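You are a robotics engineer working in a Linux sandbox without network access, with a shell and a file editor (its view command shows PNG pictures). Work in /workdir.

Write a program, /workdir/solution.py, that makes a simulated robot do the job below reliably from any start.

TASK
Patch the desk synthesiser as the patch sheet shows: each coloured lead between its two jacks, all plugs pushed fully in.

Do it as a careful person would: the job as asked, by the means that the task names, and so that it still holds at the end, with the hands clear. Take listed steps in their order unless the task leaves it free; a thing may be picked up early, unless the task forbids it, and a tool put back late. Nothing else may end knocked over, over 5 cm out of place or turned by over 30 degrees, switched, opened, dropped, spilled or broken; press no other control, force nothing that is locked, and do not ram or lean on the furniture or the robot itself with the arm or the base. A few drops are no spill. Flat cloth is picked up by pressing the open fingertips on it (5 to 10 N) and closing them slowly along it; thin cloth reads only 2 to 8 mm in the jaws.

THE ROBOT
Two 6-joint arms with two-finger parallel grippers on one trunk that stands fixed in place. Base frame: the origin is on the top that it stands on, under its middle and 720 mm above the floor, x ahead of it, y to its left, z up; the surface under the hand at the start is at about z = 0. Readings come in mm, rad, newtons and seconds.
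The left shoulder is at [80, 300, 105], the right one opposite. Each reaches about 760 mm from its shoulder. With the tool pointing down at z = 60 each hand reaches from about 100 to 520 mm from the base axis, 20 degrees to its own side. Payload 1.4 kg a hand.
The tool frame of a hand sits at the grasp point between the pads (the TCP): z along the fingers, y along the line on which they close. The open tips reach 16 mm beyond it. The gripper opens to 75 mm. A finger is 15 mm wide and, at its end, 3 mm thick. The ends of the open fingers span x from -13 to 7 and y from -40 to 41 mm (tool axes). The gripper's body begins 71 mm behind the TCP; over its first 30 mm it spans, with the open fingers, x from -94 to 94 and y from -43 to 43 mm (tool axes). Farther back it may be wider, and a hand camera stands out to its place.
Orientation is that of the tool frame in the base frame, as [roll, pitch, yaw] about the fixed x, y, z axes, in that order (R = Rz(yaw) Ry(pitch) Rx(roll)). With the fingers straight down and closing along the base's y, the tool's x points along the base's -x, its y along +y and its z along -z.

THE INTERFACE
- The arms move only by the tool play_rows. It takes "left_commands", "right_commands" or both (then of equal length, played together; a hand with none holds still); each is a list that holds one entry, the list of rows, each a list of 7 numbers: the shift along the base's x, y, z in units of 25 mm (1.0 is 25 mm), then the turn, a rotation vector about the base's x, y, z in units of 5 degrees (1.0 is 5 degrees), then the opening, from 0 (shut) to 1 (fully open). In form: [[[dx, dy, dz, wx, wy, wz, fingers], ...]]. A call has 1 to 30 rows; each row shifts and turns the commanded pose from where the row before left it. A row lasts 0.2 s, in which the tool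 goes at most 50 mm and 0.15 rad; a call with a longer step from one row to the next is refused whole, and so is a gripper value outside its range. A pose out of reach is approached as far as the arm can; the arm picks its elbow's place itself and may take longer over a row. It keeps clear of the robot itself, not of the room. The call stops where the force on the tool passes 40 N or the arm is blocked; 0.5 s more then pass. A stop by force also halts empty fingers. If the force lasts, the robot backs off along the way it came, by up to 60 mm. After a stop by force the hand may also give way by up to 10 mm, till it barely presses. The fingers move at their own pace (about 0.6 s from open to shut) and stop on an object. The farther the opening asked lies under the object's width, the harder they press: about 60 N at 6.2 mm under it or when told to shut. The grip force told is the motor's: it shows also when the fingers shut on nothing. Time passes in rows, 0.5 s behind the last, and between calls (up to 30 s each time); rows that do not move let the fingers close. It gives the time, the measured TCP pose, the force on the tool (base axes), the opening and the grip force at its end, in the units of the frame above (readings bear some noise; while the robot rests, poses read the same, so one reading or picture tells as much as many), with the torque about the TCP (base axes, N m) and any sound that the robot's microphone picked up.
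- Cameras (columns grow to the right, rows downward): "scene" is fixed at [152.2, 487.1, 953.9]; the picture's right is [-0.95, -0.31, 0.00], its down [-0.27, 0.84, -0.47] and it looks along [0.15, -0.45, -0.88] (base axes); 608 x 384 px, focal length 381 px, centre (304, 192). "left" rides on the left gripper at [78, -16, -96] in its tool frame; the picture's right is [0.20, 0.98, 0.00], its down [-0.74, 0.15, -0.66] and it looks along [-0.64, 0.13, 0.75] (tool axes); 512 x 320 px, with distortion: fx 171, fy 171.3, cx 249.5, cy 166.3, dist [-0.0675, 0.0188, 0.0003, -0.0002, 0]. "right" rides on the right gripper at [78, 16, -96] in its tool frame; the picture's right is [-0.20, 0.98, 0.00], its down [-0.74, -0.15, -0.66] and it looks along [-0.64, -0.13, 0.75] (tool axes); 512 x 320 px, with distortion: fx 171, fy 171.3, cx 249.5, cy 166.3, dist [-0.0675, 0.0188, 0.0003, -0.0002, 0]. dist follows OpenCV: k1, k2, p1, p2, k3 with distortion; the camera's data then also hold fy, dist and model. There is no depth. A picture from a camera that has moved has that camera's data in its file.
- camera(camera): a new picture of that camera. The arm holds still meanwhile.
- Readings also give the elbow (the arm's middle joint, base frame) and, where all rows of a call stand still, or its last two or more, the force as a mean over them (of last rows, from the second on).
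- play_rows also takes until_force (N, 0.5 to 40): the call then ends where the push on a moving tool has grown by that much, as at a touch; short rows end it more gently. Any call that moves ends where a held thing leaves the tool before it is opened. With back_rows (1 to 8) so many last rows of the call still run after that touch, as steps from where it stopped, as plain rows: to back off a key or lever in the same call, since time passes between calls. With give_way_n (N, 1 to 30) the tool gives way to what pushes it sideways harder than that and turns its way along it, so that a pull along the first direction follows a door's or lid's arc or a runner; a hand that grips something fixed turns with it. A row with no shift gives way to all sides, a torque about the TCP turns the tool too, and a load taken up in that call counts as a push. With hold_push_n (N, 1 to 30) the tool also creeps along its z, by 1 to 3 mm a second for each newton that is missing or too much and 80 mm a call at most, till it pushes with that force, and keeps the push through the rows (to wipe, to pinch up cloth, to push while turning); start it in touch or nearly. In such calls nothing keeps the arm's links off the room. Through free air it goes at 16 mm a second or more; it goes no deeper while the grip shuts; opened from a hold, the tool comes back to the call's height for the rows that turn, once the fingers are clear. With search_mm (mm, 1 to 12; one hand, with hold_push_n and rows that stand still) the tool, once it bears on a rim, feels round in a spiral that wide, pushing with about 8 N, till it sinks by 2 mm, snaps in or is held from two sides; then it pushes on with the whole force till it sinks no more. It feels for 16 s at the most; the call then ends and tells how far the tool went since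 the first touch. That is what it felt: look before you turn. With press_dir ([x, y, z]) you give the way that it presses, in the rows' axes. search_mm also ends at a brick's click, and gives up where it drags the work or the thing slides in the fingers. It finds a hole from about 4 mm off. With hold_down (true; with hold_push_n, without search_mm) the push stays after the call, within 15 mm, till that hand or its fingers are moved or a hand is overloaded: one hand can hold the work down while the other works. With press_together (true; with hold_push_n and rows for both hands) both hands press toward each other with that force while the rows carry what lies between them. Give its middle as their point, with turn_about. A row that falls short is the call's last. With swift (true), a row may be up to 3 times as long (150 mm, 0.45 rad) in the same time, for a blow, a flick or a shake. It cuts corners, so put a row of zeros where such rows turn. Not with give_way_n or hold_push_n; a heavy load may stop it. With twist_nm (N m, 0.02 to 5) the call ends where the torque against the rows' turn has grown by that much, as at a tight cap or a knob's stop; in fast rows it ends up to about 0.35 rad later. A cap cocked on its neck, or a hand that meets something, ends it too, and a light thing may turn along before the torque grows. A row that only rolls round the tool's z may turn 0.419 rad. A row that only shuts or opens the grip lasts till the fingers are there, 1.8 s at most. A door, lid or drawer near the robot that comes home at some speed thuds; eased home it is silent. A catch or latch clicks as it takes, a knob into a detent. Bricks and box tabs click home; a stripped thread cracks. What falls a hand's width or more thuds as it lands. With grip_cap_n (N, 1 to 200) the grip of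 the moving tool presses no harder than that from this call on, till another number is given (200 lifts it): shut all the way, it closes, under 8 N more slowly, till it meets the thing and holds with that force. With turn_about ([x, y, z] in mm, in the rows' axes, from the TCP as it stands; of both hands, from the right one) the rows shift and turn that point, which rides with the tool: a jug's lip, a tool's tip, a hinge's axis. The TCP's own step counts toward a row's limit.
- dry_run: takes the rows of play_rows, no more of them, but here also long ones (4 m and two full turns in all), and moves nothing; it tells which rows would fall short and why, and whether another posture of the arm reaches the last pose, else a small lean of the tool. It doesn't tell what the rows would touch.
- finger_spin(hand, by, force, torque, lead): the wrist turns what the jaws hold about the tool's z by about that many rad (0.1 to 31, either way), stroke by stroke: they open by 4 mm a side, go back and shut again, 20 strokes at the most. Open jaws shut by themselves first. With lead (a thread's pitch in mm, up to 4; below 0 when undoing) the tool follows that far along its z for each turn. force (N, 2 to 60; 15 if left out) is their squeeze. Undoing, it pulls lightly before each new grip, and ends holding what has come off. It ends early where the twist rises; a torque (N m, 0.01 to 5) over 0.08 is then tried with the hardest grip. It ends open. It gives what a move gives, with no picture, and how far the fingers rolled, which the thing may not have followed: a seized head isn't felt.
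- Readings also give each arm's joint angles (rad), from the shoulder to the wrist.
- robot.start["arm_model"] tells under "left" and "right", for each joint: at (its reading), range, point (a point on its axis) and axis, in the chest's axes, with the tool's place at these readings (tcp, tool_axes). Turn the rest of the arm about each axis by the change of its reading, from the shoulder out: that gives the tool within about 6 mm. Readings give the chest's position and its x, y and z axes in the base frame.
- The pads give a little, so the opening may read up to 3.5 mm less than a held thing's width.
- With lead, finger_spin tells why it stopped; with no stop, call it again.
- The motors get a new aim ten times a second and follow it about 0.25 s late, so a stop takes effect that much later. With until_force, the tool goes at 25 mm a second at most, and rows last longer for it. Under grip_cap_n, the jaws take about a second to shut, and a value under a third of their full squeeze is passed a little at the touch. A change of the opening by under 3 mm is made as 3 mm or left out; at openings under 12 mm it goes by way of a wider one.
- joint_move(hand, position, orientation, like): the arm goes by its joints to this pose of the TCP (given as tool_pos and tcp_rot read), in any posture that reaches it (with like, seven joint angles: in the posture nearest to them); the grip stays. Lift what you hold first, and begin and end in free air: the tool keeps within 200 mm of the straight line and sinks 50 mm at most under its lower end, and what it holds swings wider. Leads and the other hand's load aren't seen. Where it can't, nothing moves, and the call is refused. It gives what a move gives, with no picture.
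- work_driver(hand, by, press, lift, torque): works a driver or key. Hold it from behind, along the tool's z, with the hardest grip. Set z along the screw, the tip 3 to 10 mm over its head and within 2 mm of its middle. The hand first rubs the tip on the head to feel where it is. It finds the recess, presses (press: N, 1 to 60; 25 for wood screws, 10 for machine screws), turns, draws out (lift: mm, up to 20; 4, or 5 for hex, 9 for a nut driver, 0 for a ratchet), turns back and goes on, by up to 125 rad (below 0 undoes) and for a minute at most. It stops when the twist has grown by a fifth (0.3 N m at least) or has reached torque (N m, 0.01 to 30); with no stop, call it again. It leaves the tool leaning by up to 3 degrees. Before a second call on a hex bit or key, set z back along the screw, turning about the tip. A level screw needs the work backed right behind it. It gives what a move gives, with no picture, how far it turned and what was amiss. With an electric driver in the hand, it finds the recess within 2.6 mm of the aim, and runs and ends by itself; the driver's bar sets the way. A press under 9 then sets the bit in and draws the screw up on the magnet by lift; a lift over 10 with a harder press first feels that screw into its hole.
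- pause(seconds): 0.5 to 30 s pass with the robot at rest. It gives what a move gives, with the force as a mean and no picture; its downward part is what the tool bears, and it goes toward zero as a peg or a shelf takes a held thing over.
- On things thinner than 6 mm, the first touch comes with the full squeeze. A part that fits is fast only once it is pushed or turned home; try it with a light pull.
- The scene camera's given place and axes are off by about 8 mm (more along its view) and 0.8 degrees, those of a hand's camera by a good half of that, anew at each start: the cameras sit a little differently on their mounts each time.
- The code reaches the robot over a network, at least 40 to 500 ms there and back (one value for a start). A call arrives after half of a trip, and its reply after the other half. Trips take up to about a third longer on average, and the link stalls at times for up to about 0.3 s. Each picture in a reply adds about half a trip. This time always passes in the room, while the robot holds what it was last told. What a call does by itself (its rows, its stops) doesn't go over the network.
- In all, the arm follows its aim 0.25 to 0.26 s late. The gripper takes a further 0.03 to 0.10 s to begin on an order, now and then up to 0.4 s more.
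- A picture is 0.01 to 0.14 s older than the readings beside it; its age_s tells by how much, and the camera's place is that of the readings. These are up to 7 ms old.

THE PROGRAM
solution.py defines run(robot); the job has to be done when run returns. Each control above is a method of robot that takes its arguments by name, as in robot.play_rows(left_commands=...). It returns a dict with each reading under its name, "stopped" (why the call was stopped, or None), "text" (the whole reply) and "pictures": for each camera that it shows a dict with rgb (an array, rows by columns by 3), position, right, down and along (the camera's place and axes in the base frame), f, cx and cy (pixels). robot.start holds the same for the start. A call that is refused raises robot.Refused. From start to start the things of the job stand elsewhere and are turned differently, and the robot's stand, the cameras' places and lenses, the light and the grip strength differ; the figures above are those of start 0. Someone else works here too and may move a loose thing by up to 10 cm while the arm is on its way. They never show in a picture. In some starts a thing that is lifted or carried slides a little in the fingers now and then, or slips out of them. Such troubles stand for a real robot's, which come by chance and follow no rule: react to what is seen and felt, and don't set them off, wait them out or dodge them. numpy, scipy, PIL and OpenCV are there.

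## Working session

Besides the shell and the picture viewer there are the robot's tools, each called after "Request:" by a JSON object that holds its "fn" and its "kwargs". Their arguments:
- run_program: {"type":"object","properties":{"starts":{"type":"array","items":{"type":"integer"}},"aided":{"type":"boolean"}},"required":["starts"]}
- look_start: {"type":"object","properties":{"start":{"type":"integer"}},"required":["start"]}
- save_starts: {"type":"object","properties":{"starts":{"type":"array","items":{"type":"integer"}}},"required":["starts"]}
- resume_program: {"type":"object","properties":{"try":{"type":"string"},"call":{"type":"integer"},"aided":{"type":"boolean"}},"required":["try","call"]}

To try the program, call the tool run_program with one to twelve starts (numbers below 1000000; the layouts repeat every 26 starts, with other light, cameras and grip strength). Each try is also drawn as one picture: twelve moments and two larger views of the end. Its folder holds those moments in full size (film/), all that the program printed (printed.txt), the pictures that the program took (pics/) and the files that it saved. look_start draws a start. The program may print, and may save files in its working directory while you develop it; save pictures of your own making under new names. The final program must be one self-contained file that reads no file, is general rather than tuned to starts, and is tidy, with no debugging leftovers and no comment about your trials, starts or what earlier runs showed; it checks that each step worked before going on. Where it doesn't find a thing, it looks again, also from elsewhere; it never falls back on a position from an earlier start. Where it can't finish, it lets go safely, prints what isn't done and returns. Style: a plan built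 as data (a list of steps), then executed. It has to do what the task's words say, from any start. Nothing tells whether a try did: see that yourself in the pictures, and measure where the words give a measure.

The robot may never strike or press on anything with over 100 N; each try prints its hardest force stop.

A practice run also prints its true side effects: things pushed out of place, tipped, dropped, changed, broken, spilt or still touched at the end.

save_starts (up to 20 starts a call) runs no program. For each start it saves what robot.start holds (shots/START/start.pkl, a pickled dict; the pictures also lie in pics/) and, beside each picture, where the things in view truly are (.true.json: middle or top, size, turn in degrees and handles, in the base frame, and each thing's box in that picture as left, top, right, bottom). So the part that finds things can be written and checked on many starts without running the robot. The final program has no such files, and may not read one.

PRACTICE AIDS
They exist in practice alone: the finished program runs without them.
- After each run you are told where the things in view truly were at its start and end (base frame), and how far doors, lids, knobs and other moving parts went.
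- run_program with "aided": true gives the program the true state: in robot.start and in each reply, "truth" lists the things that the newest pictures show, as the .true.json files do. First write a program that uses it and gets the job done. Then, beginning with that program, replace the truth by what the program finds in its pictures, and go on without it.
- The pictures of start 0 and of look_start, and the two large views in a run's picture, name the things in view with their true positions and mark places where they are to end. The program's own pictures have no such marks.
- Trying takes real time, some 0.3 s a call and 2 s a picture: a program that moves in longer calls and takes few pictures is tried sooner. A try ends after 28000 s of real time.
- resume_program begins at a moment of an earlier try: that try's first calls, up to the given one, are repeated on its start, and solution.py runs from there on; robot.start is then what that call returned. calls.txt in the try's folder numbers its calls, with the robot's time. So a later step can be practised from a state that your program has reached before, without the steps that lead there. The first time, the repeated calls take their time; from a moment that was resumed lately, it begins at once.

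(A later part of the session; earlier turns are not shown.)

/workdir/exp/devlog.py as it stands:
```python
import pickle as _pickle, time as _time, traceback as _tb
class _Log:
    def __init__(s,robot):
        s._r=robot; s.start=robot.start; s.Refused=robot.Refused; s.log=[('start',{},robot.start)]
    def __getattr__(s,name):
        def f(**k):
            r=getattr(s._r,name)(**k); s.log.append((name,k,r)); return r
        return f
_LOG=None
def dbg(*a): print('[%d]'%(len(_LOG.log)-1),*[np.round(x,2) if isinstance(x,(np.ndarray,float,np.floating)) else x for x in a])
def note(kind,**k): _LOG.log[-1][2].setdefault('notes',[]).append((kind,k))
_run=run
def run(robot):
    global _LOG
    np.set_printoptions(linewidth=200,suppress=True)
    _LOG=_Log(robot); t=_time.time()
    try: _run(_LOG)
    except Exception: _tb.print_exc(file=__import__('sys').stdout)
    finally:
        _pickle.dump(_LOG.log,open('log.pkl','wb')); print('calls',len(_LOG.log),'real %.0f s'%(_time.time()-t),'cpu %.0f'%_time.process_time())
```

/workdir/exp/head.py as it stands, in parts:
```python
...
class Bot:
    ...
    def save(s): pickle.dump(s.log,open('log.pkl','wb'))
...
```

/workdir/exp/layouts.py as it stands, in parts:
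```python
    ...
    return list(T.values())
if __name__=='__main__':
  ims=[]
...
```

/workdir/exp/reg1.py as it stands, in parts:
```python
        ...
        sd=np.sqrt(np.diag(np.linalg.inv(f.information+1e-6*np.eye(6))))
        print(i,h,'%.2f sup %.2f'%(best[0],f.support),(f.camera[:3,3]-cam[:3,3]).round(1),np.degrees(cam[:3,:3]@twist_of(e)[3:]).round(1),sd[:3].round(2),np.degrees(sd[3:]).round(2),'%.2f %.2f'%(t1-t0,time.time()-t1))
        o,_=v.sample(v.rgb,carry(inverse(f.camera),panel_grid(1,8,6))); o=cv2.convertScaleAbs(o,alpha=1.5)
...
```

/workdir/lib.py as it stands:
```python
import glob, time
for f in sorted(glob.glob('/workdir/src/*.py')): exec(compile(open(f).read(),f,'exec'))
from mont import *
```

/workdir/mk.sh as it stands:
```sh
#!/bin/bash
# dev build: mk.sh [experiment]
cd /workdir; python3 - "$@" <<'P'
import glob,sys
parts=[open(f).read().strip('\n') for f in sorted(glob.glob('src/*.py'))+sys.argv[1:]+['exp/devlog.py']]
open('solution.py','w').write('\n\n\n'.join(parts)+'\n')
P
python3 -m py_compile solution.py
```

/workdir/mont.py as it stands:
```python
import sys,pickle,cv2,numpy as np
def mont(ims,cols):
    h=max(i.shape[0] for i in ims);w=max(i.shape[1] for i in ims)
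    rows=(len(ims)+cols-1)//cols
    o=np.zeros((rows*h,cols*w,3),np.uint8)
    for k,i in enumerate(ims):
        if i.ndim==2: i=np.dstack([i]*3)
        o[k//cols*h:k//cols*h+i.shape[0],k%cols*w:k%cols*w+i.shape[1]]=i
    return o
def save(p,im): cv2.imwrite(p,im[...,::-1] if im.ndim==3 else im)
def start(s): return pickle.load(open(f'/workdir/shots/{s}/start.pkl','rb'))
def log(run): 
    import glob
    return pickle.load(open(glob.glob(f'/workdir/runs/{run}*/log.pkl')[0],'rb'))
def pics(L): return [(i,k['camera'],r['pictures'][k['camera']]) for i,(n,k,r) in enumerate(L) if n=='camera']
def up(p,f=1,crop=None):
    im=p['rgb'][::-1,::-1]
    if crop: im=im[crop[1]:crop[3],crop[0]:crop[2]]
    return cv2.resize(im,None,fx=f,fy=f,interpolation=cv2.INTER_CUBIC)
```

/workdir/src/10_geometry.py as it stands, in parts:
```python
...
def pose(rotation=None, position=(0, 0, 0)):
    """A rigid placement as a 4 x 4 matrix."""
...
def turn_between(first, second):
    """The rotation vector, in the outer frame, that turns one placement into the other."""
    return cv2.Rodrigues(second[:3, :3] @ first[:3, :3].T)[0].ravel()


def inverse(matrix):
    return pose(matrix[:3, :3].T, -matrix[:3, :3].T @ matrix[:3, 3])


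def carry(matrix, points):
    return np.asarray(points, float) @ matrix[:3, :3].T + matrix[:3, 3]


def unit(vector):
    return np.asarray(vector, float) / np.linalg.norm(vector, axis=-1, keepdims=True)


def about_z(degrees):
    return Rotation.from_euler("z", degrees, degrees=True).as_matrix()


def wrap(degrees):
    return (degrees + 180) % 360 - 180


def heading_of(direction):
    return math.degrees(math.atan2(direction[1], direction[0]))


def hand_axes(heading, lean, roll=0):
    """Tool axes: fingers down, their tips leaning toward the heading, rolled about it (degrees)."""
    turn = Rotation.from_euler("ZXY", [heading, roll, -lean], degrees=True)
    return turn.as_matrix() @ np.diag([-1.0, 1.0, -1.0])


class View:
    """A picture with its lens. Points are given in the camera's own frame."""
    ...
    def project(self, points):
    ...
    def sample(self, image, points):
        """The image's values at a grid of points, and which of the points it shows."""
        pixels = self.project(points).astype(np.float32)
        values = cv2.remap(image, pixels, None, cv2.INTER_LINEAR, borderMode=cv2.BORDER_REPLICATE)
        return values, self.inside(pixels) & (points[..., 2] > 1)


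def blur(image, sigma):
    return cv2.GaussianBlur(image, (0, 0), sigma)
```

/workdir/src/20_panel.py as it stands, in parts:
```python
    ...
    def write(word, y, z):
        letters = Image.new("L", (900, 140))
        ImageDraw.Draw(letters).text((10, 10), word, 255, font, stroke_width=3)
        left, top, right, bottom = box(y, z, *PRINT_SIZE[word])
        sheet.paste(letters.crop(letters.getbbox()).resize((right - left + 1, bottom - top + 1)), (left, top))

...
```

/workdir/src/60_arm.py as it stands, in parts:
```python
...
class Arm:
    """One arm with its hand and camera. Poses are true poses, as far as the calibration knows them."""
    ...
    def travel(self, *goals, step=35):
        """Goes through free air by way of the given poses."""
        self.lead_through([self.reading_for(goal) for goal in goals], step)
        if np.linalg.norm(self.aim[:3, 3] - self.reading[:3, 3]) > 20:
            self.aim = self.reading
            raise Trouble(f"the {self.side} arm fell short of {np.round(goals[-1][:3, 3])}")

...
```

```bash
cd /workdir && cat exp/col.py | head -40; python3 - <<'E'
from lib import *
L=log('011_start18'); print(L[-1][2]['text'][-700:]); print([k for k in L[-1][2]]); print(L[-1][2]['right_tool_pos'],L[-1][2]['right_tcp_rot'])
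ims=[]
for r in ('011_start9','011_start18','011_start24'):
    L=log(r)
    for i,h,p in pics(L):
        if any(n[0] in('survey','sheet') for n in L[i][2].get('notes',[])): ims.append(up(p))
save('tmp/a.png',mont(ims,3))
E
```

```text
import sys,json; sys.path.insert(0,'/workdir')
from lib import *
print([k for k in log('009')[27][2].keys() if 'left' not in k and 'right' not in k], log('009')[27][2].get('heard'))
C={'red':(255,0,0),'orange':(255,140,0),'yellow':(200,200,0),'green':(0,170,0),'blue':(0,0,255)}
im=np.full((700,1800,3),255,'u1'); rows={c:[] for c in C}; desk=[]
def plot(o,x,y,c): cv2.circle(im,(int(o+x),int(y)),3,c,-1)
for s in range(30):
    d=start(s)
    for h in ('left','right'):
        rgb=d['pictures'][h]['rgb'].astype('f4')
        for t in json.load(open(f'shots/{s}/pics/000_{h}.true.json'))['things']:
            if 'plug' not in t['name'] or 'box' not in t: continue
            l,tp,r,b=t['box']
            if l<6 or tp<6 or r>505 or b>313: continue
            px=rgb[tp:b,l:r].reshape(-1,3); ch=px.max(1)-px.min(1); sat=ch/(px.max(1)+10)
            sel=px[sat>=np.quantile(sat,.8)]
            if np.quantile(sat,.8)<.35: continue
            col=np.median(sel,0); ar=rgb[tp-5:b+5,l-5:r+5].reshape(-1,3); sa=np.ptp(ar,axis=1)/(ar.max(1)+10); dk=np.median(ar[sa<np.median(sa)],0)
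            c=t['name'].split()[0]; rows[c].append((s,h[0],*col.astype(int),*dk.astype(int)))
            for o,v in ((0,col),(900,col/dk*60)):
                hsv=cv2.cvtColor(np.float32([[v/255]]),cv2.COLOR_RGB2HSV)[0,0]
                plot(o,((hsv[0]+30)%360)*3,690-min(680,v.max()*2.2),C[c])
for o in (0,900):
  for hdeg in range(-20,260,10): cv2.line(im,(o+(hdeg+30)*3,690),(o+(hdeg+30)*3,0),(220,220,220)); cv2.putText(im,str(hdeg),(o+(hdeg+30)*3-10,698),0,.3,(0,0,0))
save('tmp/a.png',im)
for c in rows:
    R=sorted(rows[c],key=lambda r:max(r[2:5])); print(c,len(R),*[' '.join(map(str,r))+';' for r in R[:3]+R[len(R)//2:len(R)//2+1]+R[-2:]])
.0
left_joint angles: [-0.086, -0.267, 0.0, 1.82, 1.073, 1.525, -0.117]
left_elbow: [10.1, 296.0, 360.0]
right_tool_pos: [234.8, -253.5, 109.7]
right_tcp_rot: [3.115, 0.557, -2.962]
right_wrist_force: [0.9, 0.4, -0.6]
right_moment: [0.01, -0.04, -0.02]
right_opening: 30.0
right_grip_force: 0.1
right_joint angles: [0.257, -0.742, 0.0, 2.403, 0.922, 1.585, 0.065]
right_elbow: [-92.9, -340.0, 300.0]
right hand out of reach, approached as far as the arm can: row 4 (row 4: the arm would meet the robot's body; short by 14.0 mm and 0.07 rad)
right joints allow a turn about the tool's z of: [2.269, 0.0]
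chest position: [0.1, 0.1, 105.2]
chest axes: [[1.0, 0.0, 0.0], [0.0, 1.0, 0.0], [0.0, 0.0, 1.0]]
['stopped', 'text', 'clock', 'left_tool_pos', 'left_tcp_rot', 'left_wrist_force', 'left_moment', 'left_opening', 'left_grip_force', 'left_joint angles', 'left_elbow', 'right_tool_pos', 'right_tcp_rot', 'right_wrist_force', 'right_moment', 'right_opening', 'right_grip_force', 'right_joint angles', 'right_elbow', 'right hand out of reach, approached as far as the arm can', "right joints allow a turn about the tool's z of", 'chest position', 'chest axes', 'truth', 'pictures']
[234.8, -253.5, 109.7] [3.115, 0.557, -2.962]
```

View /workdir/tmp/a.png

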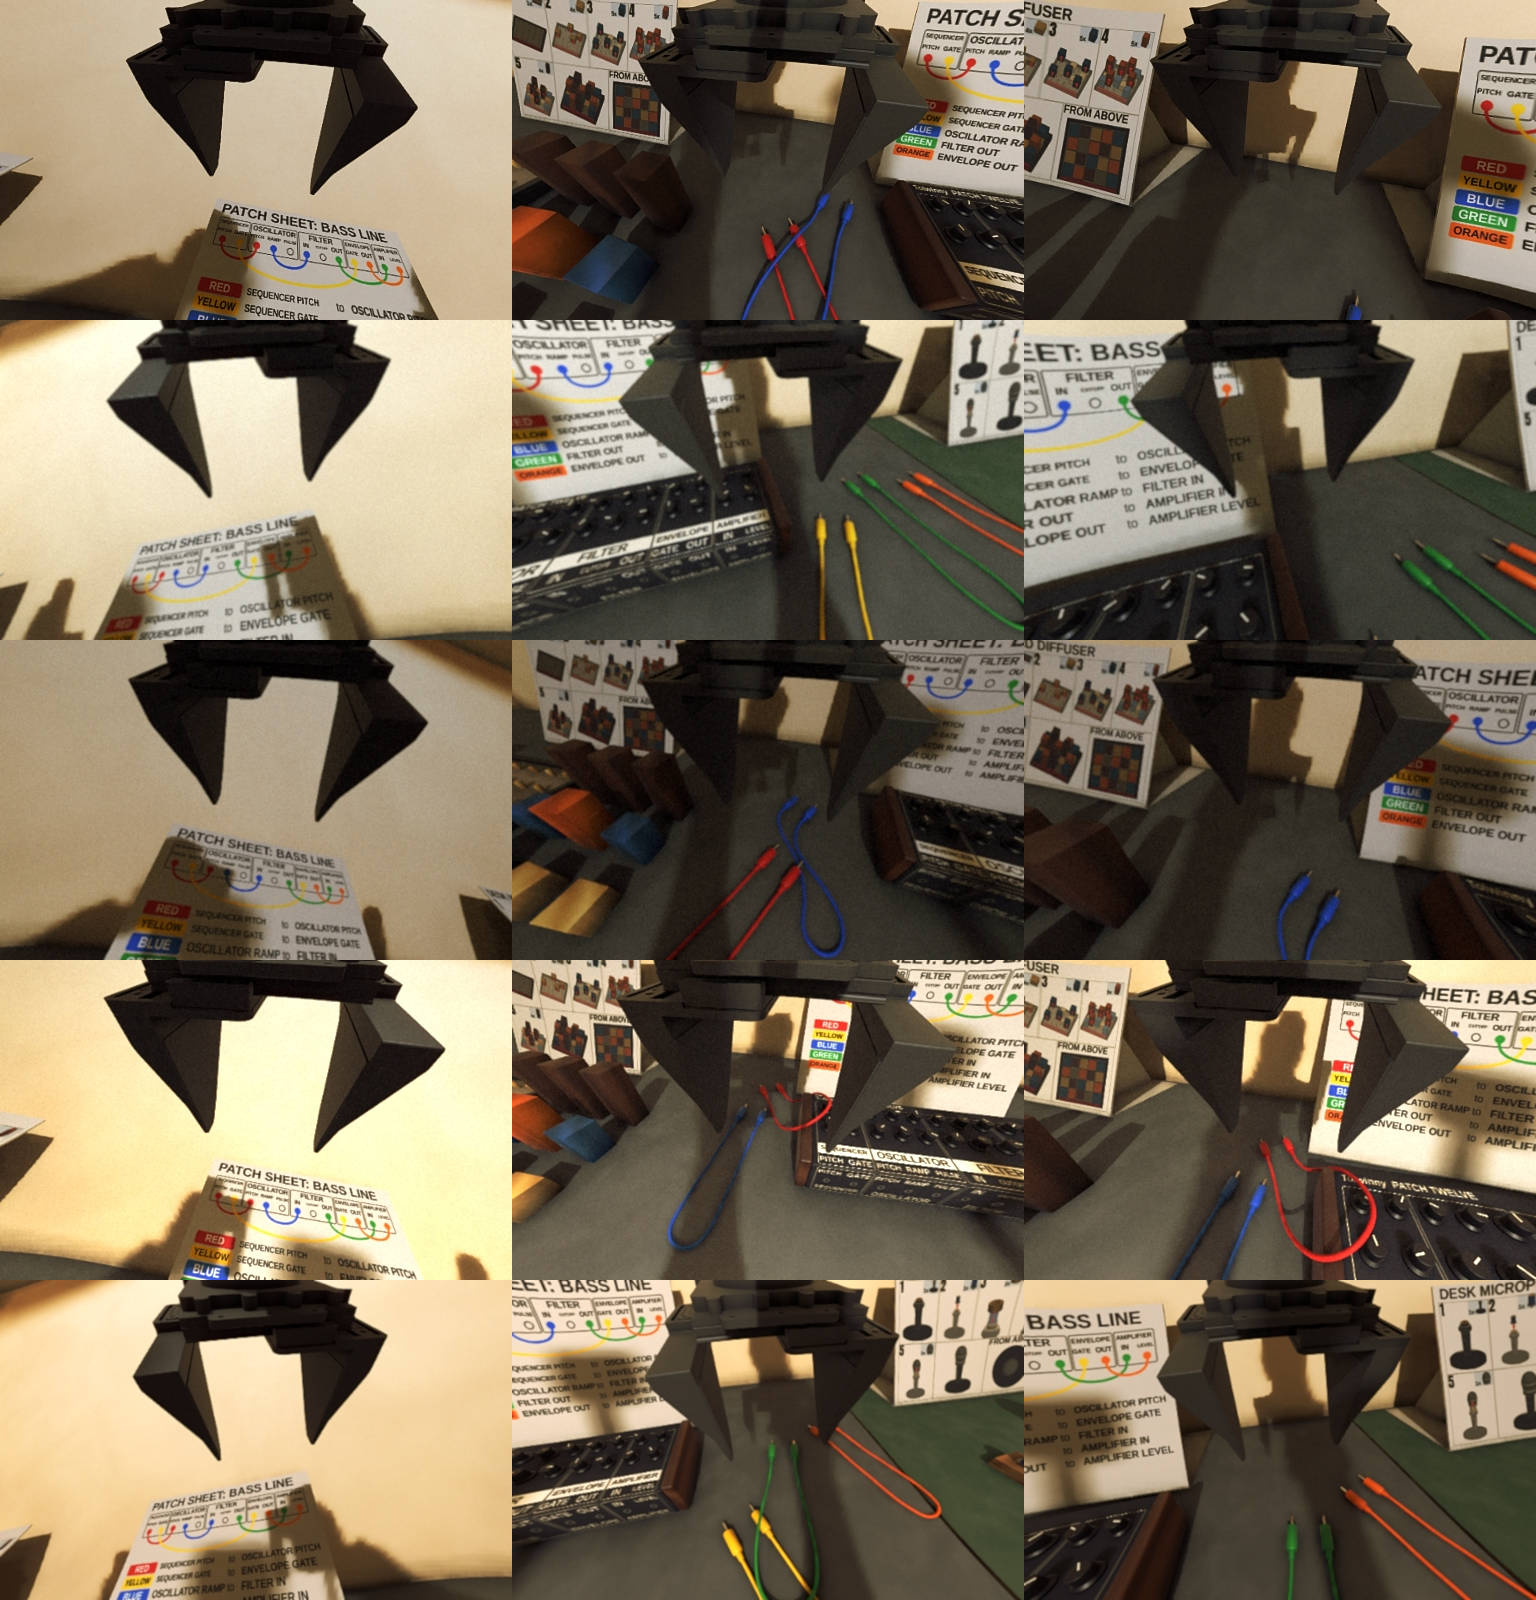

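```bash
cd /workdir && cat > exp/dry.py <<'E'
def run(robot):
    import re
    a=Arm(robot,'right')
    def at(x,y,z,head,lean,roll=0): return pose(hand_axes(head,lean,roll),(x,y,z))
    a.travel(at(330,-300,120,0,20))
    first=True
    for z,lean,head,roll in ((16,28,0,0),(38,28,0,0),(90,28,0,0),(38,15,0,0),(16,5,0,0),(90,10,0,0),(38,28,0,25),(16,28,-60,0),(150,28,0,0)):
        out=[]
        for y in (-380,-340,-300,-260,-220,-180,-140,-60):
            g=at(290,y,z,head,lean,roll)
            rows=[[*((g[:3,3]-a.aim[:3,3])/25).tolist(),*(np.degrees(turn_between(a.aim,g))/5).tolist(),1.0]]+[[-6/25,0,0,0,0,0,1.0]]*29
            r=robot.dry_run(right_commands=[rows])
            if first: print(r); first=False
            m=re.search(r'rows? (\d+)',r['text'])
            out.append(290-6*(int(m.group(1))-1) if m else None)
        print(z,lean,head,roll,out)
    r=robot.dry_run(right_commands=[[[0,0,1,0,0,0,1.0]]]); print(r)
E
./mk.sh exp/dry.py
```

```text
(no output)
```

Request:
{"fn": "run_program", "kwargs": {"starts": [2], "aided": true}}

```text
start 2: the program ran to its end; ended at 16 s after 74 calls; force stops 0; side effects: none; picture: runs/012_start2/film.png
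truly, at the start (base frame, mm): red patch lead middle [403.0, 439.0, 3.0]; red plug middle [526.0, 451.0, 6.0], turned -94.0 degrees; red plug middle [523.0, 411.0, 6.0], turned -94.0 degrees; yellow patch lead middle [379.0, -274.0, 3.0]; yellow plug middle [499.0, -249.0, 6.0], turned -85.0 degrees; yellow plug middle [503.0, -289.0, 6.0], turned -85.0 degrees; blue patch lead middle [202.0, 351.0, 3.0]; blue plug middle [326.0, 354.0, 6.0], turned -98.0 degrees; blue plug middle [321.0, 314.0, 6.0], turned -98.0 degrees; green patch lead middle [215.0, -324.0, 3.0]; green plug middle [338.0, -306.0, 6.0], turned -91.0 degrees; green plug middle [337.0, -347.0, 6.0], turned -91.0 degrees; orange patch lead middle [357.0, -356.0, 3.0]; orange plug middle [477.0, -389.0, 6.0], turned -114.0 degrees; orange plug middle [460.0, -425.0, 6.0], turned -114.0 degrees; desk synthesiser middle [452.0, 38.0, 36.0], turned -91.0 degrees
truly, at the end (base frame, mm): red patch lead middle [403.0, 439.0, 3.0]; red plug middle [526.0, 451.0, 6.0], turned -94.0 degrees; red plug middle [523.0, 411.0, 6.0], turned -94.0 degrees; yellow patch lead middle [379.0, -274.0, 3.0]; yellow plug middle [499.0, -249.0, 6.0], turned -85.0 degrees; yellow plug middle [503.0, -289.0, 6.0], turned -85.0 degrees; blue patch lead middle [202.0, 351.0, 3.0]; blue plug middle [326.0, 354.0, 6.0], turned -98.0 degrees; blue plug middle [321.0, 314.0, 6.0], turned -98.0 degrees; green patch lead middle [215.0, -324.0, 3.0]; green plug middle [338.0, -306.0, 6.0], turned -91.0 degrees; green plug middle [337.0, -347.0, 6.0], turned -91.0 degrees; orange patch lead middle [357.0, -356.0, 3.0]; orange plug middle [477.0, -389.0, 6.0], turned -114.0 degrees; desk synthesiser middle [452.0, 38.0, 36.0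], turned -91.0 degrees; diffuser block middle [400.0, 573.0, 53.0], turned -90.0 degrees
e, 'text': 'every row is in reach', 'every row is in reach': '', 'truth': [{'name': 'red patch lead', 'centre': [403.0, 439.0, 3.0], 'corners': [[319.0, 428.0, 2.0], [500.0, 413.0, 6.0], [503.0, 453.0, 6.0], [321.0, 461.0, 2.0]], 'top_z': 6.0}, {'name': 'red plug', 'centre': [526.0, 451.0, 6.0], 'size': [12.0, 12.0, 51.0], 'yaw': -94.0, 'tilt': 90, 'foot_top_z': [0.0, 12.0]}, {'name': 'red plug', 'centre': [523.0, 411.0, 6.0], 'size': [12.0, 12.0, 51.0], 'yaw': -94.0, 'tilt': 90, 'foot_top_z': [0.0, 12.0]}, {'name': 'yellow patch lead', 'centre': [379.0, -274.0, 3.0], 'corners': [[295.0, -260.0, 2.0], [295.0, -288.0, 2.0], [479.0, -291.0, 6.0], [476.0, -251.0, 6.0]], 'top_z': 6.0}, {'name': 'yellow plug', 'centre': [499.0, -249.0, 6.0], 'size': [12.0, 12.0, 51.0], 'yaw': -85.0, 'tilt': 90, 'foot_top_z': [0.0, 12.0]}, {'name': 'yellow plug', 'centre': [503.0, -289.0, 6.0], 'size': [12.0, 12.0, 51.0], 'yaw': -85.0, 'tilt': 90, 'foot_top_z': [0.0, 12.0]}, {'name': 'blue patch lead', 'centre': [202.0, 351.0, 3.0], 'corners': [[115.0, 350.0, 2.0], [298.0, 318.0, 6.0], [303.0, 357.0, 6.0], [122.0, 379.0, 2.0]], 'top_z': 6.0}, {'name': 'blue plug', 'centre': [326.0, 354.0, 6.0], 'size': [12.0, 12.0, 51.0], 'yaw': -98.0, 'tilt': 90, 'foot_top_z': [0.0, 12.0]}, {'name': 'blue plug', 'centre': [321.0, 314.0, 6.0], 'size': [12.0, 12.0, 51.0], 'yaw': -98.0, 'tilt': 90, 'foot_top_z': [0.0, 12.0]}, {'name': 'green patch lead', 'centre': [215.0, -324.0, 3.0], 'corners': [[132.0, -306.0, 2.0], [133.0, -337.0, 2.0], [313.0, -346.0, 7.0], [314.0, -306.0, 6.0]], 'top_z': 7.0}, {'name': 'green plug', 'centre': [338.0, -306.0, 6.0], 'size': [12.0, 12.0, 51.0], 'yaw': -91.0, 'tilt': 90, 'foot_top_z': [0.0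, 12.0]}, {'name': 'green plug', 'centre': [337.0, -347.0, 6.0], 'size': [12.0, 12.0, 51.0], 'yaw': -91.0, 'tilt': 89, 'foot_top_z': [0.0, 13.0]}, {'name': 'orange patch lead', 'centre': [357.0, -356.0, 3.0], 'corners': [[276.0, -337.0, 2.0], [439.0, -415.0, 6.0], [455.0, -379.0, 6.0], [289.0, -309.0, 2.0]], 'top_z': 6.0}, {'name': 'orange plug', 'centre': [477.0, -389.0, 6.0], 'size': [12.0, 12.0, 51.0], 'yaw': -114.0, 'tilt': 90, 'foot_top_z': [0.0, 12.0]}, {'name': 'orange plug', 'centre': [460.0, -425.0, 6.0], 'size': [12.0, 12.0, 51.0], 'yaw': -114.0, 'tilt': 90, 'foot_top_z': [0.0, 12.0]}, {'name': 'desk synthesiser', 'centre': [452.0, 38.0, 36.0], 'size': [424.0, 135.0, 71.0], 'yaw': -91.0, 'tilt': 0, 'foot_top_z': [0.0, 71.0]}], 'pictures': {}}
calls 75 real 41 s cpu 1
```

```bash
cd /workdir && cut -c1-300 runs/012_start2/printed.txt; python3 - <<'E'
from lib import *
L=log('012'); print(L[4][2]['text'][:500]); print(list(L[4][2])); print(L[60][2]['text'][:500])
E
```

```text
{'stopped': None, 'text': "right hand would fall short: row 12, 13, 14, 15, 16, 17, 18, 19, 20, 21, 22, 23, 24, 25, 26, 27, 28, 29, 30 (row 12: the arm would meet the robot's body; short by 4.0 mm and 0.0 rad; no clear posture reaches the last pose from here)", 'right hand would fall short': "row 12
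16 28 0 0 [224, 254, 254, 236, 218, 128, 116, 152]
38 28 0 0 [236, 260, 260, 236, 152, 128, None, 152]
90 28 0 0 [134, 242, 248, 134, 128, None, None, None]
38 15 0 0 [212, 242, 248, 206, 140, 116, None, None]
16 5 0 0 [200, 224, 230, 194, 128, None, None, None]
90 10 0 0 [128, 194, 194, 128, 122, None, None, None]
38 28 0 25 [134, 248, 260, 254, 218, 140, 128, None]
16 28 -60 0 [164, 170, 188, 176, 164, 182, 206, 260]
150 28 0 0 [122, 122, None, 122, 122, None, None, None]
{'stopped': None, 'text': 'every row is in reach', 'every row is in reach': '', 'truth': [{'name': 'red patch lead', 'centre': [403.0, 439.0, 3.0], 'corners': [[319.0, 428.0, 2.0], [500.0, 413.0, 6.0], [503.0, 453.0, 6.0], [321.0, 461.0, 2.0]], 'top_z': 6.0}, {'name': 'red plug', 'centre': [526.0, 4
calls 75 real 41 s cpu 1
right hand would fall short: row 7, 8, 9, 10, 11, 12, 13, 14, 15, 16, 17, 18, 19, 20, 21, 22, 23, 24, 25, 26, 27, 28, 29, 30 (row 7: the arm would meet the robot's body; short by 8.0 mm and 0.0 rad; no clear posture reaches the last pose from here)
['stopped', 'text', 'right hand would fall short', 'truth', 'pictures']
right hand would fall short: row 18, 19, 20, 21, 22, 23, 24, 25, 26, 27, 28, 29, 30 (row 18: the arm would meet the robot's body; short by 4.0 mm and 0.0 rad; no clear posture reaches the last pose from here)
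```

```bash
cd /workdir && cat > src/40_plugs.py <<'E'
# ---------------------------------------------------------------- plugs in a picture
# Plug frame: origin in the middle of the plug, x toward the pin's tip.

HUES = {"red": (-30, 9.5), "orange": (9.5, 29), "yellow": (29, 80), "green": (88, 168), "blue": (180, 262)}
PLUG_RADIUS, PLUG_SHOULDER, PLUG_TIP = 6.0, 11.5, 25.5
PLUG_PROFILE = ((-60, 2), (-25.5, 2), (-25, 2.5), (-13.5, 4), (-13, PLUG_RADIUS), (PLUG_SHOULDER, PLUG_RADIUS))
ALONG, ACROSS = np.meshgrid(np.arange(-42.0, 33), np.arange(-11.0, 12))

Plug = namedtuple("Plug", "colour place score clutter")


def hue_and_strength(rgb, white):
    """Hue (degrees) and saturation, with the given colour taken as neutral."""
    balanced = (rgb * (white.mean() / white)).astype(np.float32)
    hue = (cv2.cvtColor(balanced, cv2.COLOR_RGB2HSV)[..., 0] + 60) % 360 - 60
    return hue, np.ptp(balanced, axis=-1) / (balanced.max(-1) + 8)


def colour_maps(view):
    """For each lead's colour, how surely (0 to 1) each pixel has it. The desk near the camera counts as neutral."""
    rgb = blur(view.rgb.astype(np.float32), 0.6)
    near = rgb[:len(rgb) * 2 // 5].reshape(-1, 3) + 1
    plain = near[(np.ptp(near, axis=1) < 0.4 * near.max(1)) & (near.max(1) < 190)]
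    white = np.median(plain[plain.sum(1) >= np.median(plain.sum(1))], 0) if len(plain) > 500 else np.ones(3)
    hue, strength = hue_and_strength(rgb, white)
    maps = {}
    for colour, (low, high) in HUES.items():
        faint, full = (0.33, 0.62) if high < 90 else (0.14, 0.4)
        inside = np.clip(np.minimum(hue - low, high - hue) / 5 + 0.5, 0, 1)
        maps[colour] = (inside * np.clip((strength - faint) / (full - faint), 0, 1)).astype(np.float32)
    return maps


@lru_cache(None)
def plug_outline(slant, pixel):
    """The plug's silhouette on the plane through its axis, and each cell's weight.

    slant is the cotangent of the angle between the axis and the line of sight, pixel a pixel's size (mm).
    """
    stations = np.arange(-60, PLUG_SHOULDER + 0.1, 0.5)
    radii = np.interp(stations, *np.transpose(PLUG_PROFILE))
    stretch = math.hypot(1, slant)
    along = (ALONG[..., None] - stations) / (radii * slant + 0.3)
    across = ACROSS[..., None] / (radii + 0.3)
    reach = np.hypot(along, across) + 1e-6
    slope = np.hypot(along * stretch / (radii * slant + 0.3), across / (radii + 0.3)) / reach + 1e-6
    gap = ((reach - 1) / slope).min(-1)
    weight = (gap < 3 + pixel) * np.clip((ALONG + 36 + 3 * slant) / 14, 0, 1)
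    return 1 / (1 + np.exp(np.clip(gap / (0.35 * pixel), -30, 30))), weight


def plug_match(view, image, place, hidden=None):
    """How well (up to 1) a colour's map shows a plug at the given place in the camera's frame."""
    centre, axis = place[:3, 3], place[:3, 0]
    sight = unit(centre)
    side = np.cross(axis, sight)
    sine = max(np.linalg.norm(side), 0.3)
    pixel = np.linalg.norm(centre) * sight[2] ** 1.3 / view.focal[0] if sight[2] > 0.2 else 3
    model, weight = plug_outline(round(20 * math.sqrt(1 - sine ** 2) / sine) / 20, max(round(4 * pixel), 2) / 4)
    points = centre + ALONG[..., None] * axis + ACROSS[..., None] * unit(side)
    seen, shown = view.sample(image, points)
    seen = seen * shown
    if hidden is not None:
        weight = weight * (1 - 0.7 * view.sample(hidden, points)[0])
    model = model - np.average(model, weights=weight)
    seen = seen - np.average(seen, weights=weight)
    power = np.average(model * model, weights=weight)
    return np.average(model * seen, weights=weight) / math.sqrt(power * (np.average(seen * seen, weights=weight) + 0.01))


def lying(x, y, heading):
    """The place of a plug that lies on the desk."""
    angle = math.radians(heading)
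    return pose([[math.cos(angle), -math.sin(angle), 0], [math.sin(angle), math.cos(angle), 0], [0, 0, 1]],
                (x, y, PLUG_RADIUS))


def climb(score, start, steps):
    """The values near the start that give the highest score, and that score."""
    start, steps = np.array(start, float), np.array(steps, float)
    best = minimize(lambda scaled: -score(start + scaled * steps), np.zeros(len(start)), method="Nelder-Mead",
                    options={"initial_simplex": np.vstack([np.zeros(len(start)), np.eye(len(start))]) - 0.25,
                             "xatol": 0.08, "fatol": 1e-3, "maxfev": 120})
    return start + best.x * steps, -best.fun


def find_plugs(view, camera, colours, middle, reach):
    """The plugs of the given colours that lie on the desk within reach (mm) of a place, best first."""
    cell, maps, to_camera = 2.0, colour_maps(view), inverse(camera)
    steps = np.arange(-reach - 20, reach + 20, cell)
    desk = np.stack(np.broadcast_arrays(middle[0] + steps[:, None], middle[1] + steps, PLUG_RADIUS), -1)
    near = np.linalg.norm(desk - camera[:3, 3], axis=-1) < min(430, 3.2 * camera[2, 3])
    near &= np.linalg.norm(desk[..., :2] - middle[:2], axis=-1) < reach
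    coloured = np.minimum(sum(maps.values()), 1)
    plugs = []
    for colour in colours:
        image, others = maps[colour], coloured - np.minimum(maps[colour], coloured)
        top, shown = view.sample(image, carry(to_camera, desk))
        thick = (blur(top * shown, 4.5 / cell) - 1.1 * blur(top * shown, 14 / cell)) * near
        peaks = np.argwhere((thick == ndimage.maximum_filter(thick, 7)) & (thick > 0.2))

        def score(values):
            return plug_match(view, image, to_camera @ lying(*values), others)

        for peak in sorted(peaks, key=lambda peak: -thick[tuple(peak)])[:14]:
            x, y, _ = desk[tuple(peak)]
            guesses = [(x + ahead * math.cos(math.radians(heading)), y + ahead * math.sin(math.radians(heading)), heading)
                       for heading in range(-180, 180, 15) for ahead in (-4, 4)]
            guesses.sort(key=score, reverse=True)
            if score(guesses[0]) < 0.4:
                continue
            turned = next(guess for guess in guesses if abs(wrap(guess[2] - guesses[0][2])) > 90)
            values, best = max((climb(score, guess, (3, 3, 8)) for guess in (guesses[0], turned)), key=lambda fit: fit[1])
            place = lying(*values)
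            beside = np.stack(np.broadcast_arrays(np.arange(-20.0, 12)[:, None], np.r_[-20:-9, 10:21], -3.0), -1)
            above = np.stack(np.broadcast_arrays(np.arange(-16.0, 20)[:, None], np.arange(-5.0, 6), 5.0), -1)
            clutter = (view.sample(coloured, carry(to_camera @ place, beside))[0].mean()
                       + view.sample(others, carry(to_camera @ place, above))[0].mean())
            plugs.append(Plug(colour, place, best, float(clutter)))
    kept = []
    for plug in sorted(plugs, key=lambda plug: -plug.score):
        if plug.score > 0.6 and all(apart(plug.place, other.place) > (11 if plug.colour == other.colour else 7)
                                    for other in kept):
            kept.append(plug)
    return kept
E
python3 - <<'E'
p='/workdir/src/10_geometry.py'; s=open(p).read()
s=s.replace('''def about_z(''','''def apart(first, second):
    return float(np.linalg.norm(first[:3, 3] - second[:3, 3]))


def about_z(''')
open(p,'w').write(s)
E
cat > exp/det.py <<'E'
import sys; sys.path.insert(0,'/workdir')
from lib import *
import json
np.set_printoptions(linewidth=200,suppress=True,precision=1)
COL={'red':(255,0,0),'yellow':(255,255,0),'blue':(60,120,255),'green':(0,255,0),'orange':(255,128,0)}
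def draw(v,cam,plugs,f=1):
    im=cv2.resize(v.rgb,None,fx=f,fy=f,interpolation=cv2.INTER_CUBIC); T=[]
    for p in plugs:
        a,b=(v.project(carry(inverse(cam)@p.place,[(-13,0,0),(25.5,0,0)]))+.5)*f
        cv2.line(im,tuple(a.astype(int)),tuple(b.astype(int)),(255,255,255),1); cv2.circle(im,tuple(b.astype(int)),2,COL[p.colour],-1); T.append((a,p))
    im=im[::-1,::-1].copy()
    for a,p in T: cv2.putText(im,'%d'%(p.score*100),(int(512*f-a[0])+4,int(320*f-a[1])+10),0,.35,COL[p.colour])
    return im
if __name__=='__main__':
  ims=[]
  for r in ('011_start9','011_start18','011_start24'):
    L=log(r)
    for i,h,p in pics(L):
        for k,n in L[i][2].get('notes',[]):
            if k!='survey': continue
            v=View(p); t=time.time(); P=find_plugs(v,n['camera'],HUES,n['tool'][:3,3],300)
            TR=[t_ for t_ in L[i][2]['truth'] if 'plug' in t_['name']]
            print(r,i,h,'%.1fs'%(time.time()-t))
            for q in P:
                t_=min(TR,key=lambda t_:np.linalg.norm(t_['centre']-q.place[:3,3])+100*(q.colour not in t_['name']))
                print('   ',q.colour,'%.2f %.2f'%(q.score,q.clutter),q.place[:2,3],(q.place[:3,3]-t_['centre'])[:2],'%.0f'%wrap(heading_of(q.place[:3,0])-t_['yaw']-90))
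            ims.append(draw(v,n['camera'],P))
  save('tmp/a.png',mont(ims,3))
E
python3 exp/det.py
```

```text
011_start9 20 left 4.5s
    red 0.91 0.14 [326.6 292.8] [-17.4   8.8] -1
    blue 0.91 0.00 [395.3 188.4] [-22.7  11.4] -1
    blue 0.90 0.00 [408.3 224.6] [-24.7  10.6] -2
    red 0.85 0.36 [346.8 259.6] [-18.2   9.6] -0
    red 0.80 0.21 [332.7 250.5] [-32.3   0.5] -1
    blue 0.69 0.00 [266.5 298.8] [-77.5  14.8] 127
    blue 0.69 0.20 [282.8 221. ] [-135.2   44. ] -169
    blue 0.69 0.38 [331.9 266.3] [-101.1   52.3] -10
    blue 0.67 0.18 [293.5 289.3] [-50.5   5.3] -51
    blue 0.66 0.19 [300.3 218.7] [-117.7   41.7] -173
    red 0.66 0.33 [298.  226.6] [-67.  -23.4] -176
    blue 0.64 0.09 [362.  247.5] [-71.   33.5] 172
    blue 0.63 0.00 [354.5 204.5] [-63.5  27.5] 6
    red 0.62 0.29 [293.7 274.2] [-50.3  -9.8] 2
011_start9 22 left 0.6s
    orange 0.60 0.40 [553.9  57. ] [ 135.9 -120. ] 166
011_start9 43 right 2.4s
    green 0.93 0.19 [ 422.6 -481.4] [-8.4  2.6] -1
    green 0.93 0.12 [ 413.5 -442.8] [-8.5  2.2] -1
    orange 0.91 0.45 [ 403.3 -581.1] [-5.7  1.9] -1
    orange 0.88 0.38 [ 390.2 -543.7] [-4.8  2.3] -1
    yellow 0.83 0.00 [ 352.1 -356.8] [-7.9  2.2] -0
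    yellow 0.83 0.02 [ 338.9 -394.4] [-6.1  2.6] 0
    orange 0.71 0.06 [ 341.9 -559.4] [-53.1 -13.4] -9
    yellow 0.70 0.07 [ 254.3 -317.7] [-105.7   41.3] 179
    orange 0.69 0.01 [ 354.8 -306.5] [-5.2 52.5] 8
    green 0.66 0.01 [ 374.1 -490.6] [-56.9  -6.6] -1
    yellow 0.66 0.00 [ 245.5 -359.5] [-99.5  37.5] -178
    orange 0.66 0.12 [ 273.3 -578. ] [-121.7  -32. ] 179
    green 0.66 0.00 [ 352.1 -455. ] [-69.9 -10. ] 178
    yellow 0.65 0.00 [ 279.7 -371.1] [-65.3  25.9] 2
    yellow 0.65 0.00 [ 297.6 -378.7] [-47.4  18.3] -1
    green 0.64 0.00 [ 225.9 -484.6] [-196.1  -39.6] -170
    orange 0.64 0.08 [ 293.8 -572.1] [-101.2  -26.1] -3
    yellow 0.63 0.01 [ 280.4 -329. ] [-79.6  30. ] -180
    green 0.62 0.00 [ 344.3 -497.8] [-86.7 -13.8] -179
    green 0.61 0.00 [ 241.1 -523.2] [-189.9  -39.2] 177
    green 0.60 0.00 [ 306.9 -463.1] [-115.1  -18.1] -1
011_start9 45 right 0.6s
    green 0.95 0.13 [ 422.8 -480. ] [-8.2  4. ] -0
    green 0.94 0.06 [ 414.1 -441.7] [-7.9  3.3] -1
    orange 0.72 0.25 [ 387.9 -542. ] [-7.1  4. ] 172
    green 0.66 0.00 [ 366.8 -492.6] [-64.2  -8.6] -179
    orange 0.62 0.36 [ 407.1 -577.4] [-1.9  5.6] -4
    green 0.61 0.00 [ 368.5 -452.5] [-53.5  -7.5] -179
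011_start18 22 left 2.3s
    red 0.93 0.01 [352.5 302.3] [-2.5 -0.7] -1
    red 0.92 0.21 [333.9 267.4] [-3.1  0.4] -1
    blue 0.82 0.06 [467.  283.6] [-3.  -3.4] -1
    blue 0.80 0.03 [448.2 248.9] [-4.8 -2.1] -1
    blue 0.72 0.16 [366.9 266.2] [-86.1  15.2] -110
    blue 0.70 0.28 [346.3 243. ] [-106.7   -8. ] 67
    yellow 0.69 0.58 [262.3 579.9] [-92.7 276.9] 82
    blue 0.69 0.39 [325.7 253.9] [-11.3 -13.1] 38
    blue 0.66 0.00 [311.3 216. ] [-141.7  -35. ] -118
    red 0.66 0.01 [244.9 360.5] [-110.1   57.5] 177
    blue 0.65 0.02 [310.6 250.8] [-26.4 -16.2] 31
    blue 0.64 0.00 [288.8 248.3] [-48.2 -18.7] -149
    red 0.64 0.00 [256.  306.7] [-81.   39.7] -179
    red 0.63 0.00 [307.3 326. ] [-47.7  23. ] -1
    red 0.63 0.00 [296.3 331.5] [-58.7  28.5] -180
    red 0.62 0.00 [285.  293.3] [-52.   26.3] 180
    red 0.62 0.00 [281.4 340.5] [-73.6  37.5] 177
    orange 0.60 0.44 [315.5 543.8] [-39.5 240.8] -77
011_start18 24 left 1.3s
    blue 0.87 0.00 [447.9 253.2] [-5.1  2.2] -2
    blue 0.85 0.00 [466.3 287.7] [-3.7  0.7] -1
    green 0.72 0.32 [697.6 125.9] [ 244.6 -125.1] -172
    blue 0.63 0.00 [407.1 299. ] [-62.9  12. ] -139
    orange 0.62 0.10 [470.  587.9] [  0.  300.9] 98
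    orange 0.60 0.51 [640.9  70.9] [ 187.9 -180.1] 176
011_start24 22 left 2.9s
    blue 0.95 0.01 [476.4 380.7] [16.4  0.7] -1
    red 0.95 0.02 [559.6 358.3] [20.6 -0.7] -1
    red 0.94 0.03 [580.4 323.1] [19.4 -0.9] 2
    blue 0.91 0.01 [473.6 341.3] [15.6  1.3] -1
    red 0.79 0.08 [481.5 250.7] [-79.5 -73.3] -75
    red 0.78 0.00 [541.6 216. ] [ -19.4 -108. ] -48
    red 0.76 0.01 [525.5 221.8] [ -35.5 -102.2] -57
    red 0.72 0.06 [463.7 270.2] [-97.3 -53.8] 96
    blue 0.71 0.00 [424.9 343.9] [-33.1   3.9] 2
    yellow 0.70 0.30 [285.3 602.8] [-174.7  222.8] -97
    blue 0.64 0.00 [293.1 393.4] [-166.9   13.4] -180
    red 0.61 0.23 [501.6 328.1] [-37.4 -30.9] -4
011_start24 24 left 2.8s
    blue 0.96 0.00 [475.9 381.3] [15.9  1.3] -2
    red 0.96 0.01 [577.  324.8] [16.   0.8] 0
    red 0.95 0.00 [555.6 359.4] [16.6  0.4] 0
    blue 0.87 0.02 [475.4 341.9] [17.4  1.9] -1
    red 0.69 0.04 [507.5 204.5] [ -53.5 -119.5] 176
    red 0.68 0.04 [457.4 216.2] [-103.6 -107.8] -73
    red 0.68 0.05 [428.7 253.9] [-132.3  -70.1] 85
    red 0.66 0.03 [538.9 227.2] [-22.1 -96.8] -136
    blue 0.66 0.00 [405.8 346. ] [-52.2   6. ] -180
    blue 0.64 0.00 [431.1 345.3] [-26.9   5.3] 2
    red 0.64 0.08 [488.5 202.4] [ -72.5 -121.6] -47
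    orange 0.64 0.51 [693.8 248.9] [132.8 -75.1] 50
    orange 0.63 0.93 [708.5 231.8] [147.5 -92.2] -133
    red 0.63 0.04 [427.1 265.7] [-111.9  -93.3] 72
    blue 0.61 0.00 [395.2 386.9] [-64.8   6.9] 178
011_start24 45 right 3.4s
    green 0.94 0.00 [ 427.5 -340.4] [-15.5 -16.4] -2
    green 0.94 0.00 [ 438.2 -302. ] [-12.8 -17. ] -3
    yellow 0.85 0.01 [ 308.4 -227.8] [ -6.6 -10.8] -1
    yellow 0.83 0.16 [ 325.4 -263.6] [ -8.6 -11.6] -1
    orange 0.82 0.04 [ 458.5 -444.8] [-41.5 -28.8] -7
    orange 0.76 0.03 [ 422.6 -414.2] [-61.4 -35.2] -7
    orange 0.74 0.04 [ 472.8 -395.6] [-11.2 -16.6] -20
    orange 0.74 0.09 [ 340.8 -490. ] [-159.2  -74. ] -7
    orange 0.72 0.02 [ 428.5 -454.7] [-71.5 -38.7] -8
    orange 0.71 0.10 [ 324.8 -496.5] [-175.2  -80.5] -13
    orange 0.71 0.02 [ 394.7 -422.7] [-89.3 -43.7] -7
    orange 0.71 0.02 [ 410.3 -418.2] [-73.7 -39.2] -8
    yellow 0.70 0.25 [ 249.8 -300.2] [-84.2 -48.2] -180
    yellow 0.70 0.40 [ 263.  -250.9] [-52.  -33.9] -179
    orange 0.69 0.01 [ 368.1 -431.3] [-115.9  -52.3] -6
    green 0.69 0.32 [ 341.8 -268.3] [-109.2   16.7] 165
    orange 0.68 0.03 [ 370.9 -476.8] [-129.1  -60.8] -179
    green 0.68 0.61 [ 305.9 -259.4] [-28.1  -7.4] -42
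    green 0.68 0.45 [ 272.9 -252.3] [-42.1 -35.3] 144
    yellow 0.67 0.00 [ 282.3 -283.6] [-51.7 -31.6] -2
    orange 0.67 0.01 [ 325.8 -445.3] [-158.2  -66.3] -3
    green 0.66 0.32 [ 250.2 -308.5] [-192.8   15.5] 165
    orange 0.65 0.01 [ 310.9 -450. ] [-173.1  -71. ] 6
    orange 0.64 0.00 [ 295.  -459.5] [-189.   -80.5] -175
    green 0.63 0.00 [ 391.7 -289.5] [-59.3  -4.5] -9
011_start24 47 right 1.8s
    green 0.94 0.00 [ 440.  -303.6] [-3.  20.4] -3
    green 0.94 0.00 [ 430.  -342.2] [-13.  -18.2] -3
    orange 0.89 0.15 [ 483.6 -436.5] [-16.4 -20.5] -4
    orange 0.89 0.09 [ 469.  -398.2] [-15.  -19.2] -0
    orange 0.70 0.11 [ 531.2 -129.1] [ 47.2 249.9] -18
    orange 0.68 0.00 [ 433.5 -454.7] [-66.5 -38.7] -8
    orange 0.67 0.02 [ 356.7 -484.3] [-143.3  -68.3] 180
    orange 0.66 0.00 [ 416.9 -417.7] [-67.1 -38.7] -8
    orange 0.66 0.00 [ 364.2 -434.1] [-119.8  -55.1] 175
    orange 0.65 0.00 [ 404.5 -422.3] [-79.5 -43.3] -10
    orange 0.62 0.00 [ 399.9 -464.4] [-100.1  -48.4] 2
    orange 0.61 0.00 [ 381.9 -474.8] [-118.1  -58.8] -5
```

```bash
cd /workdir && python3 - <<'E'
from lib import *
COL={'red':(255,0,0),'yellow':(255,255,0),'blue':(60,120,255),'green':(0,255,0),'orange':(255,128,0)}
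ims=[]
for r,i,c in (('011_start9',43,(280,130,512,290)),('011_start24',45,(200,110,432,270)),('011_start18',22,(170,130,402,290)),('009',9,(150,120,382,280))):
    p=[p for k,h,p in pics(log(r)) if k==i][0]; v=View(p); M=colour_maps(v)
    a=np.clip(sum(M[k][...,None]*np.array(COL[k]) for k in M),0,255).astype('u1')
    ims+=[up(p,3,c),up({'rgb':a},3,c)]
save('tmp/a.png',mont(ims,2))
E
```

```text
(no output)
```

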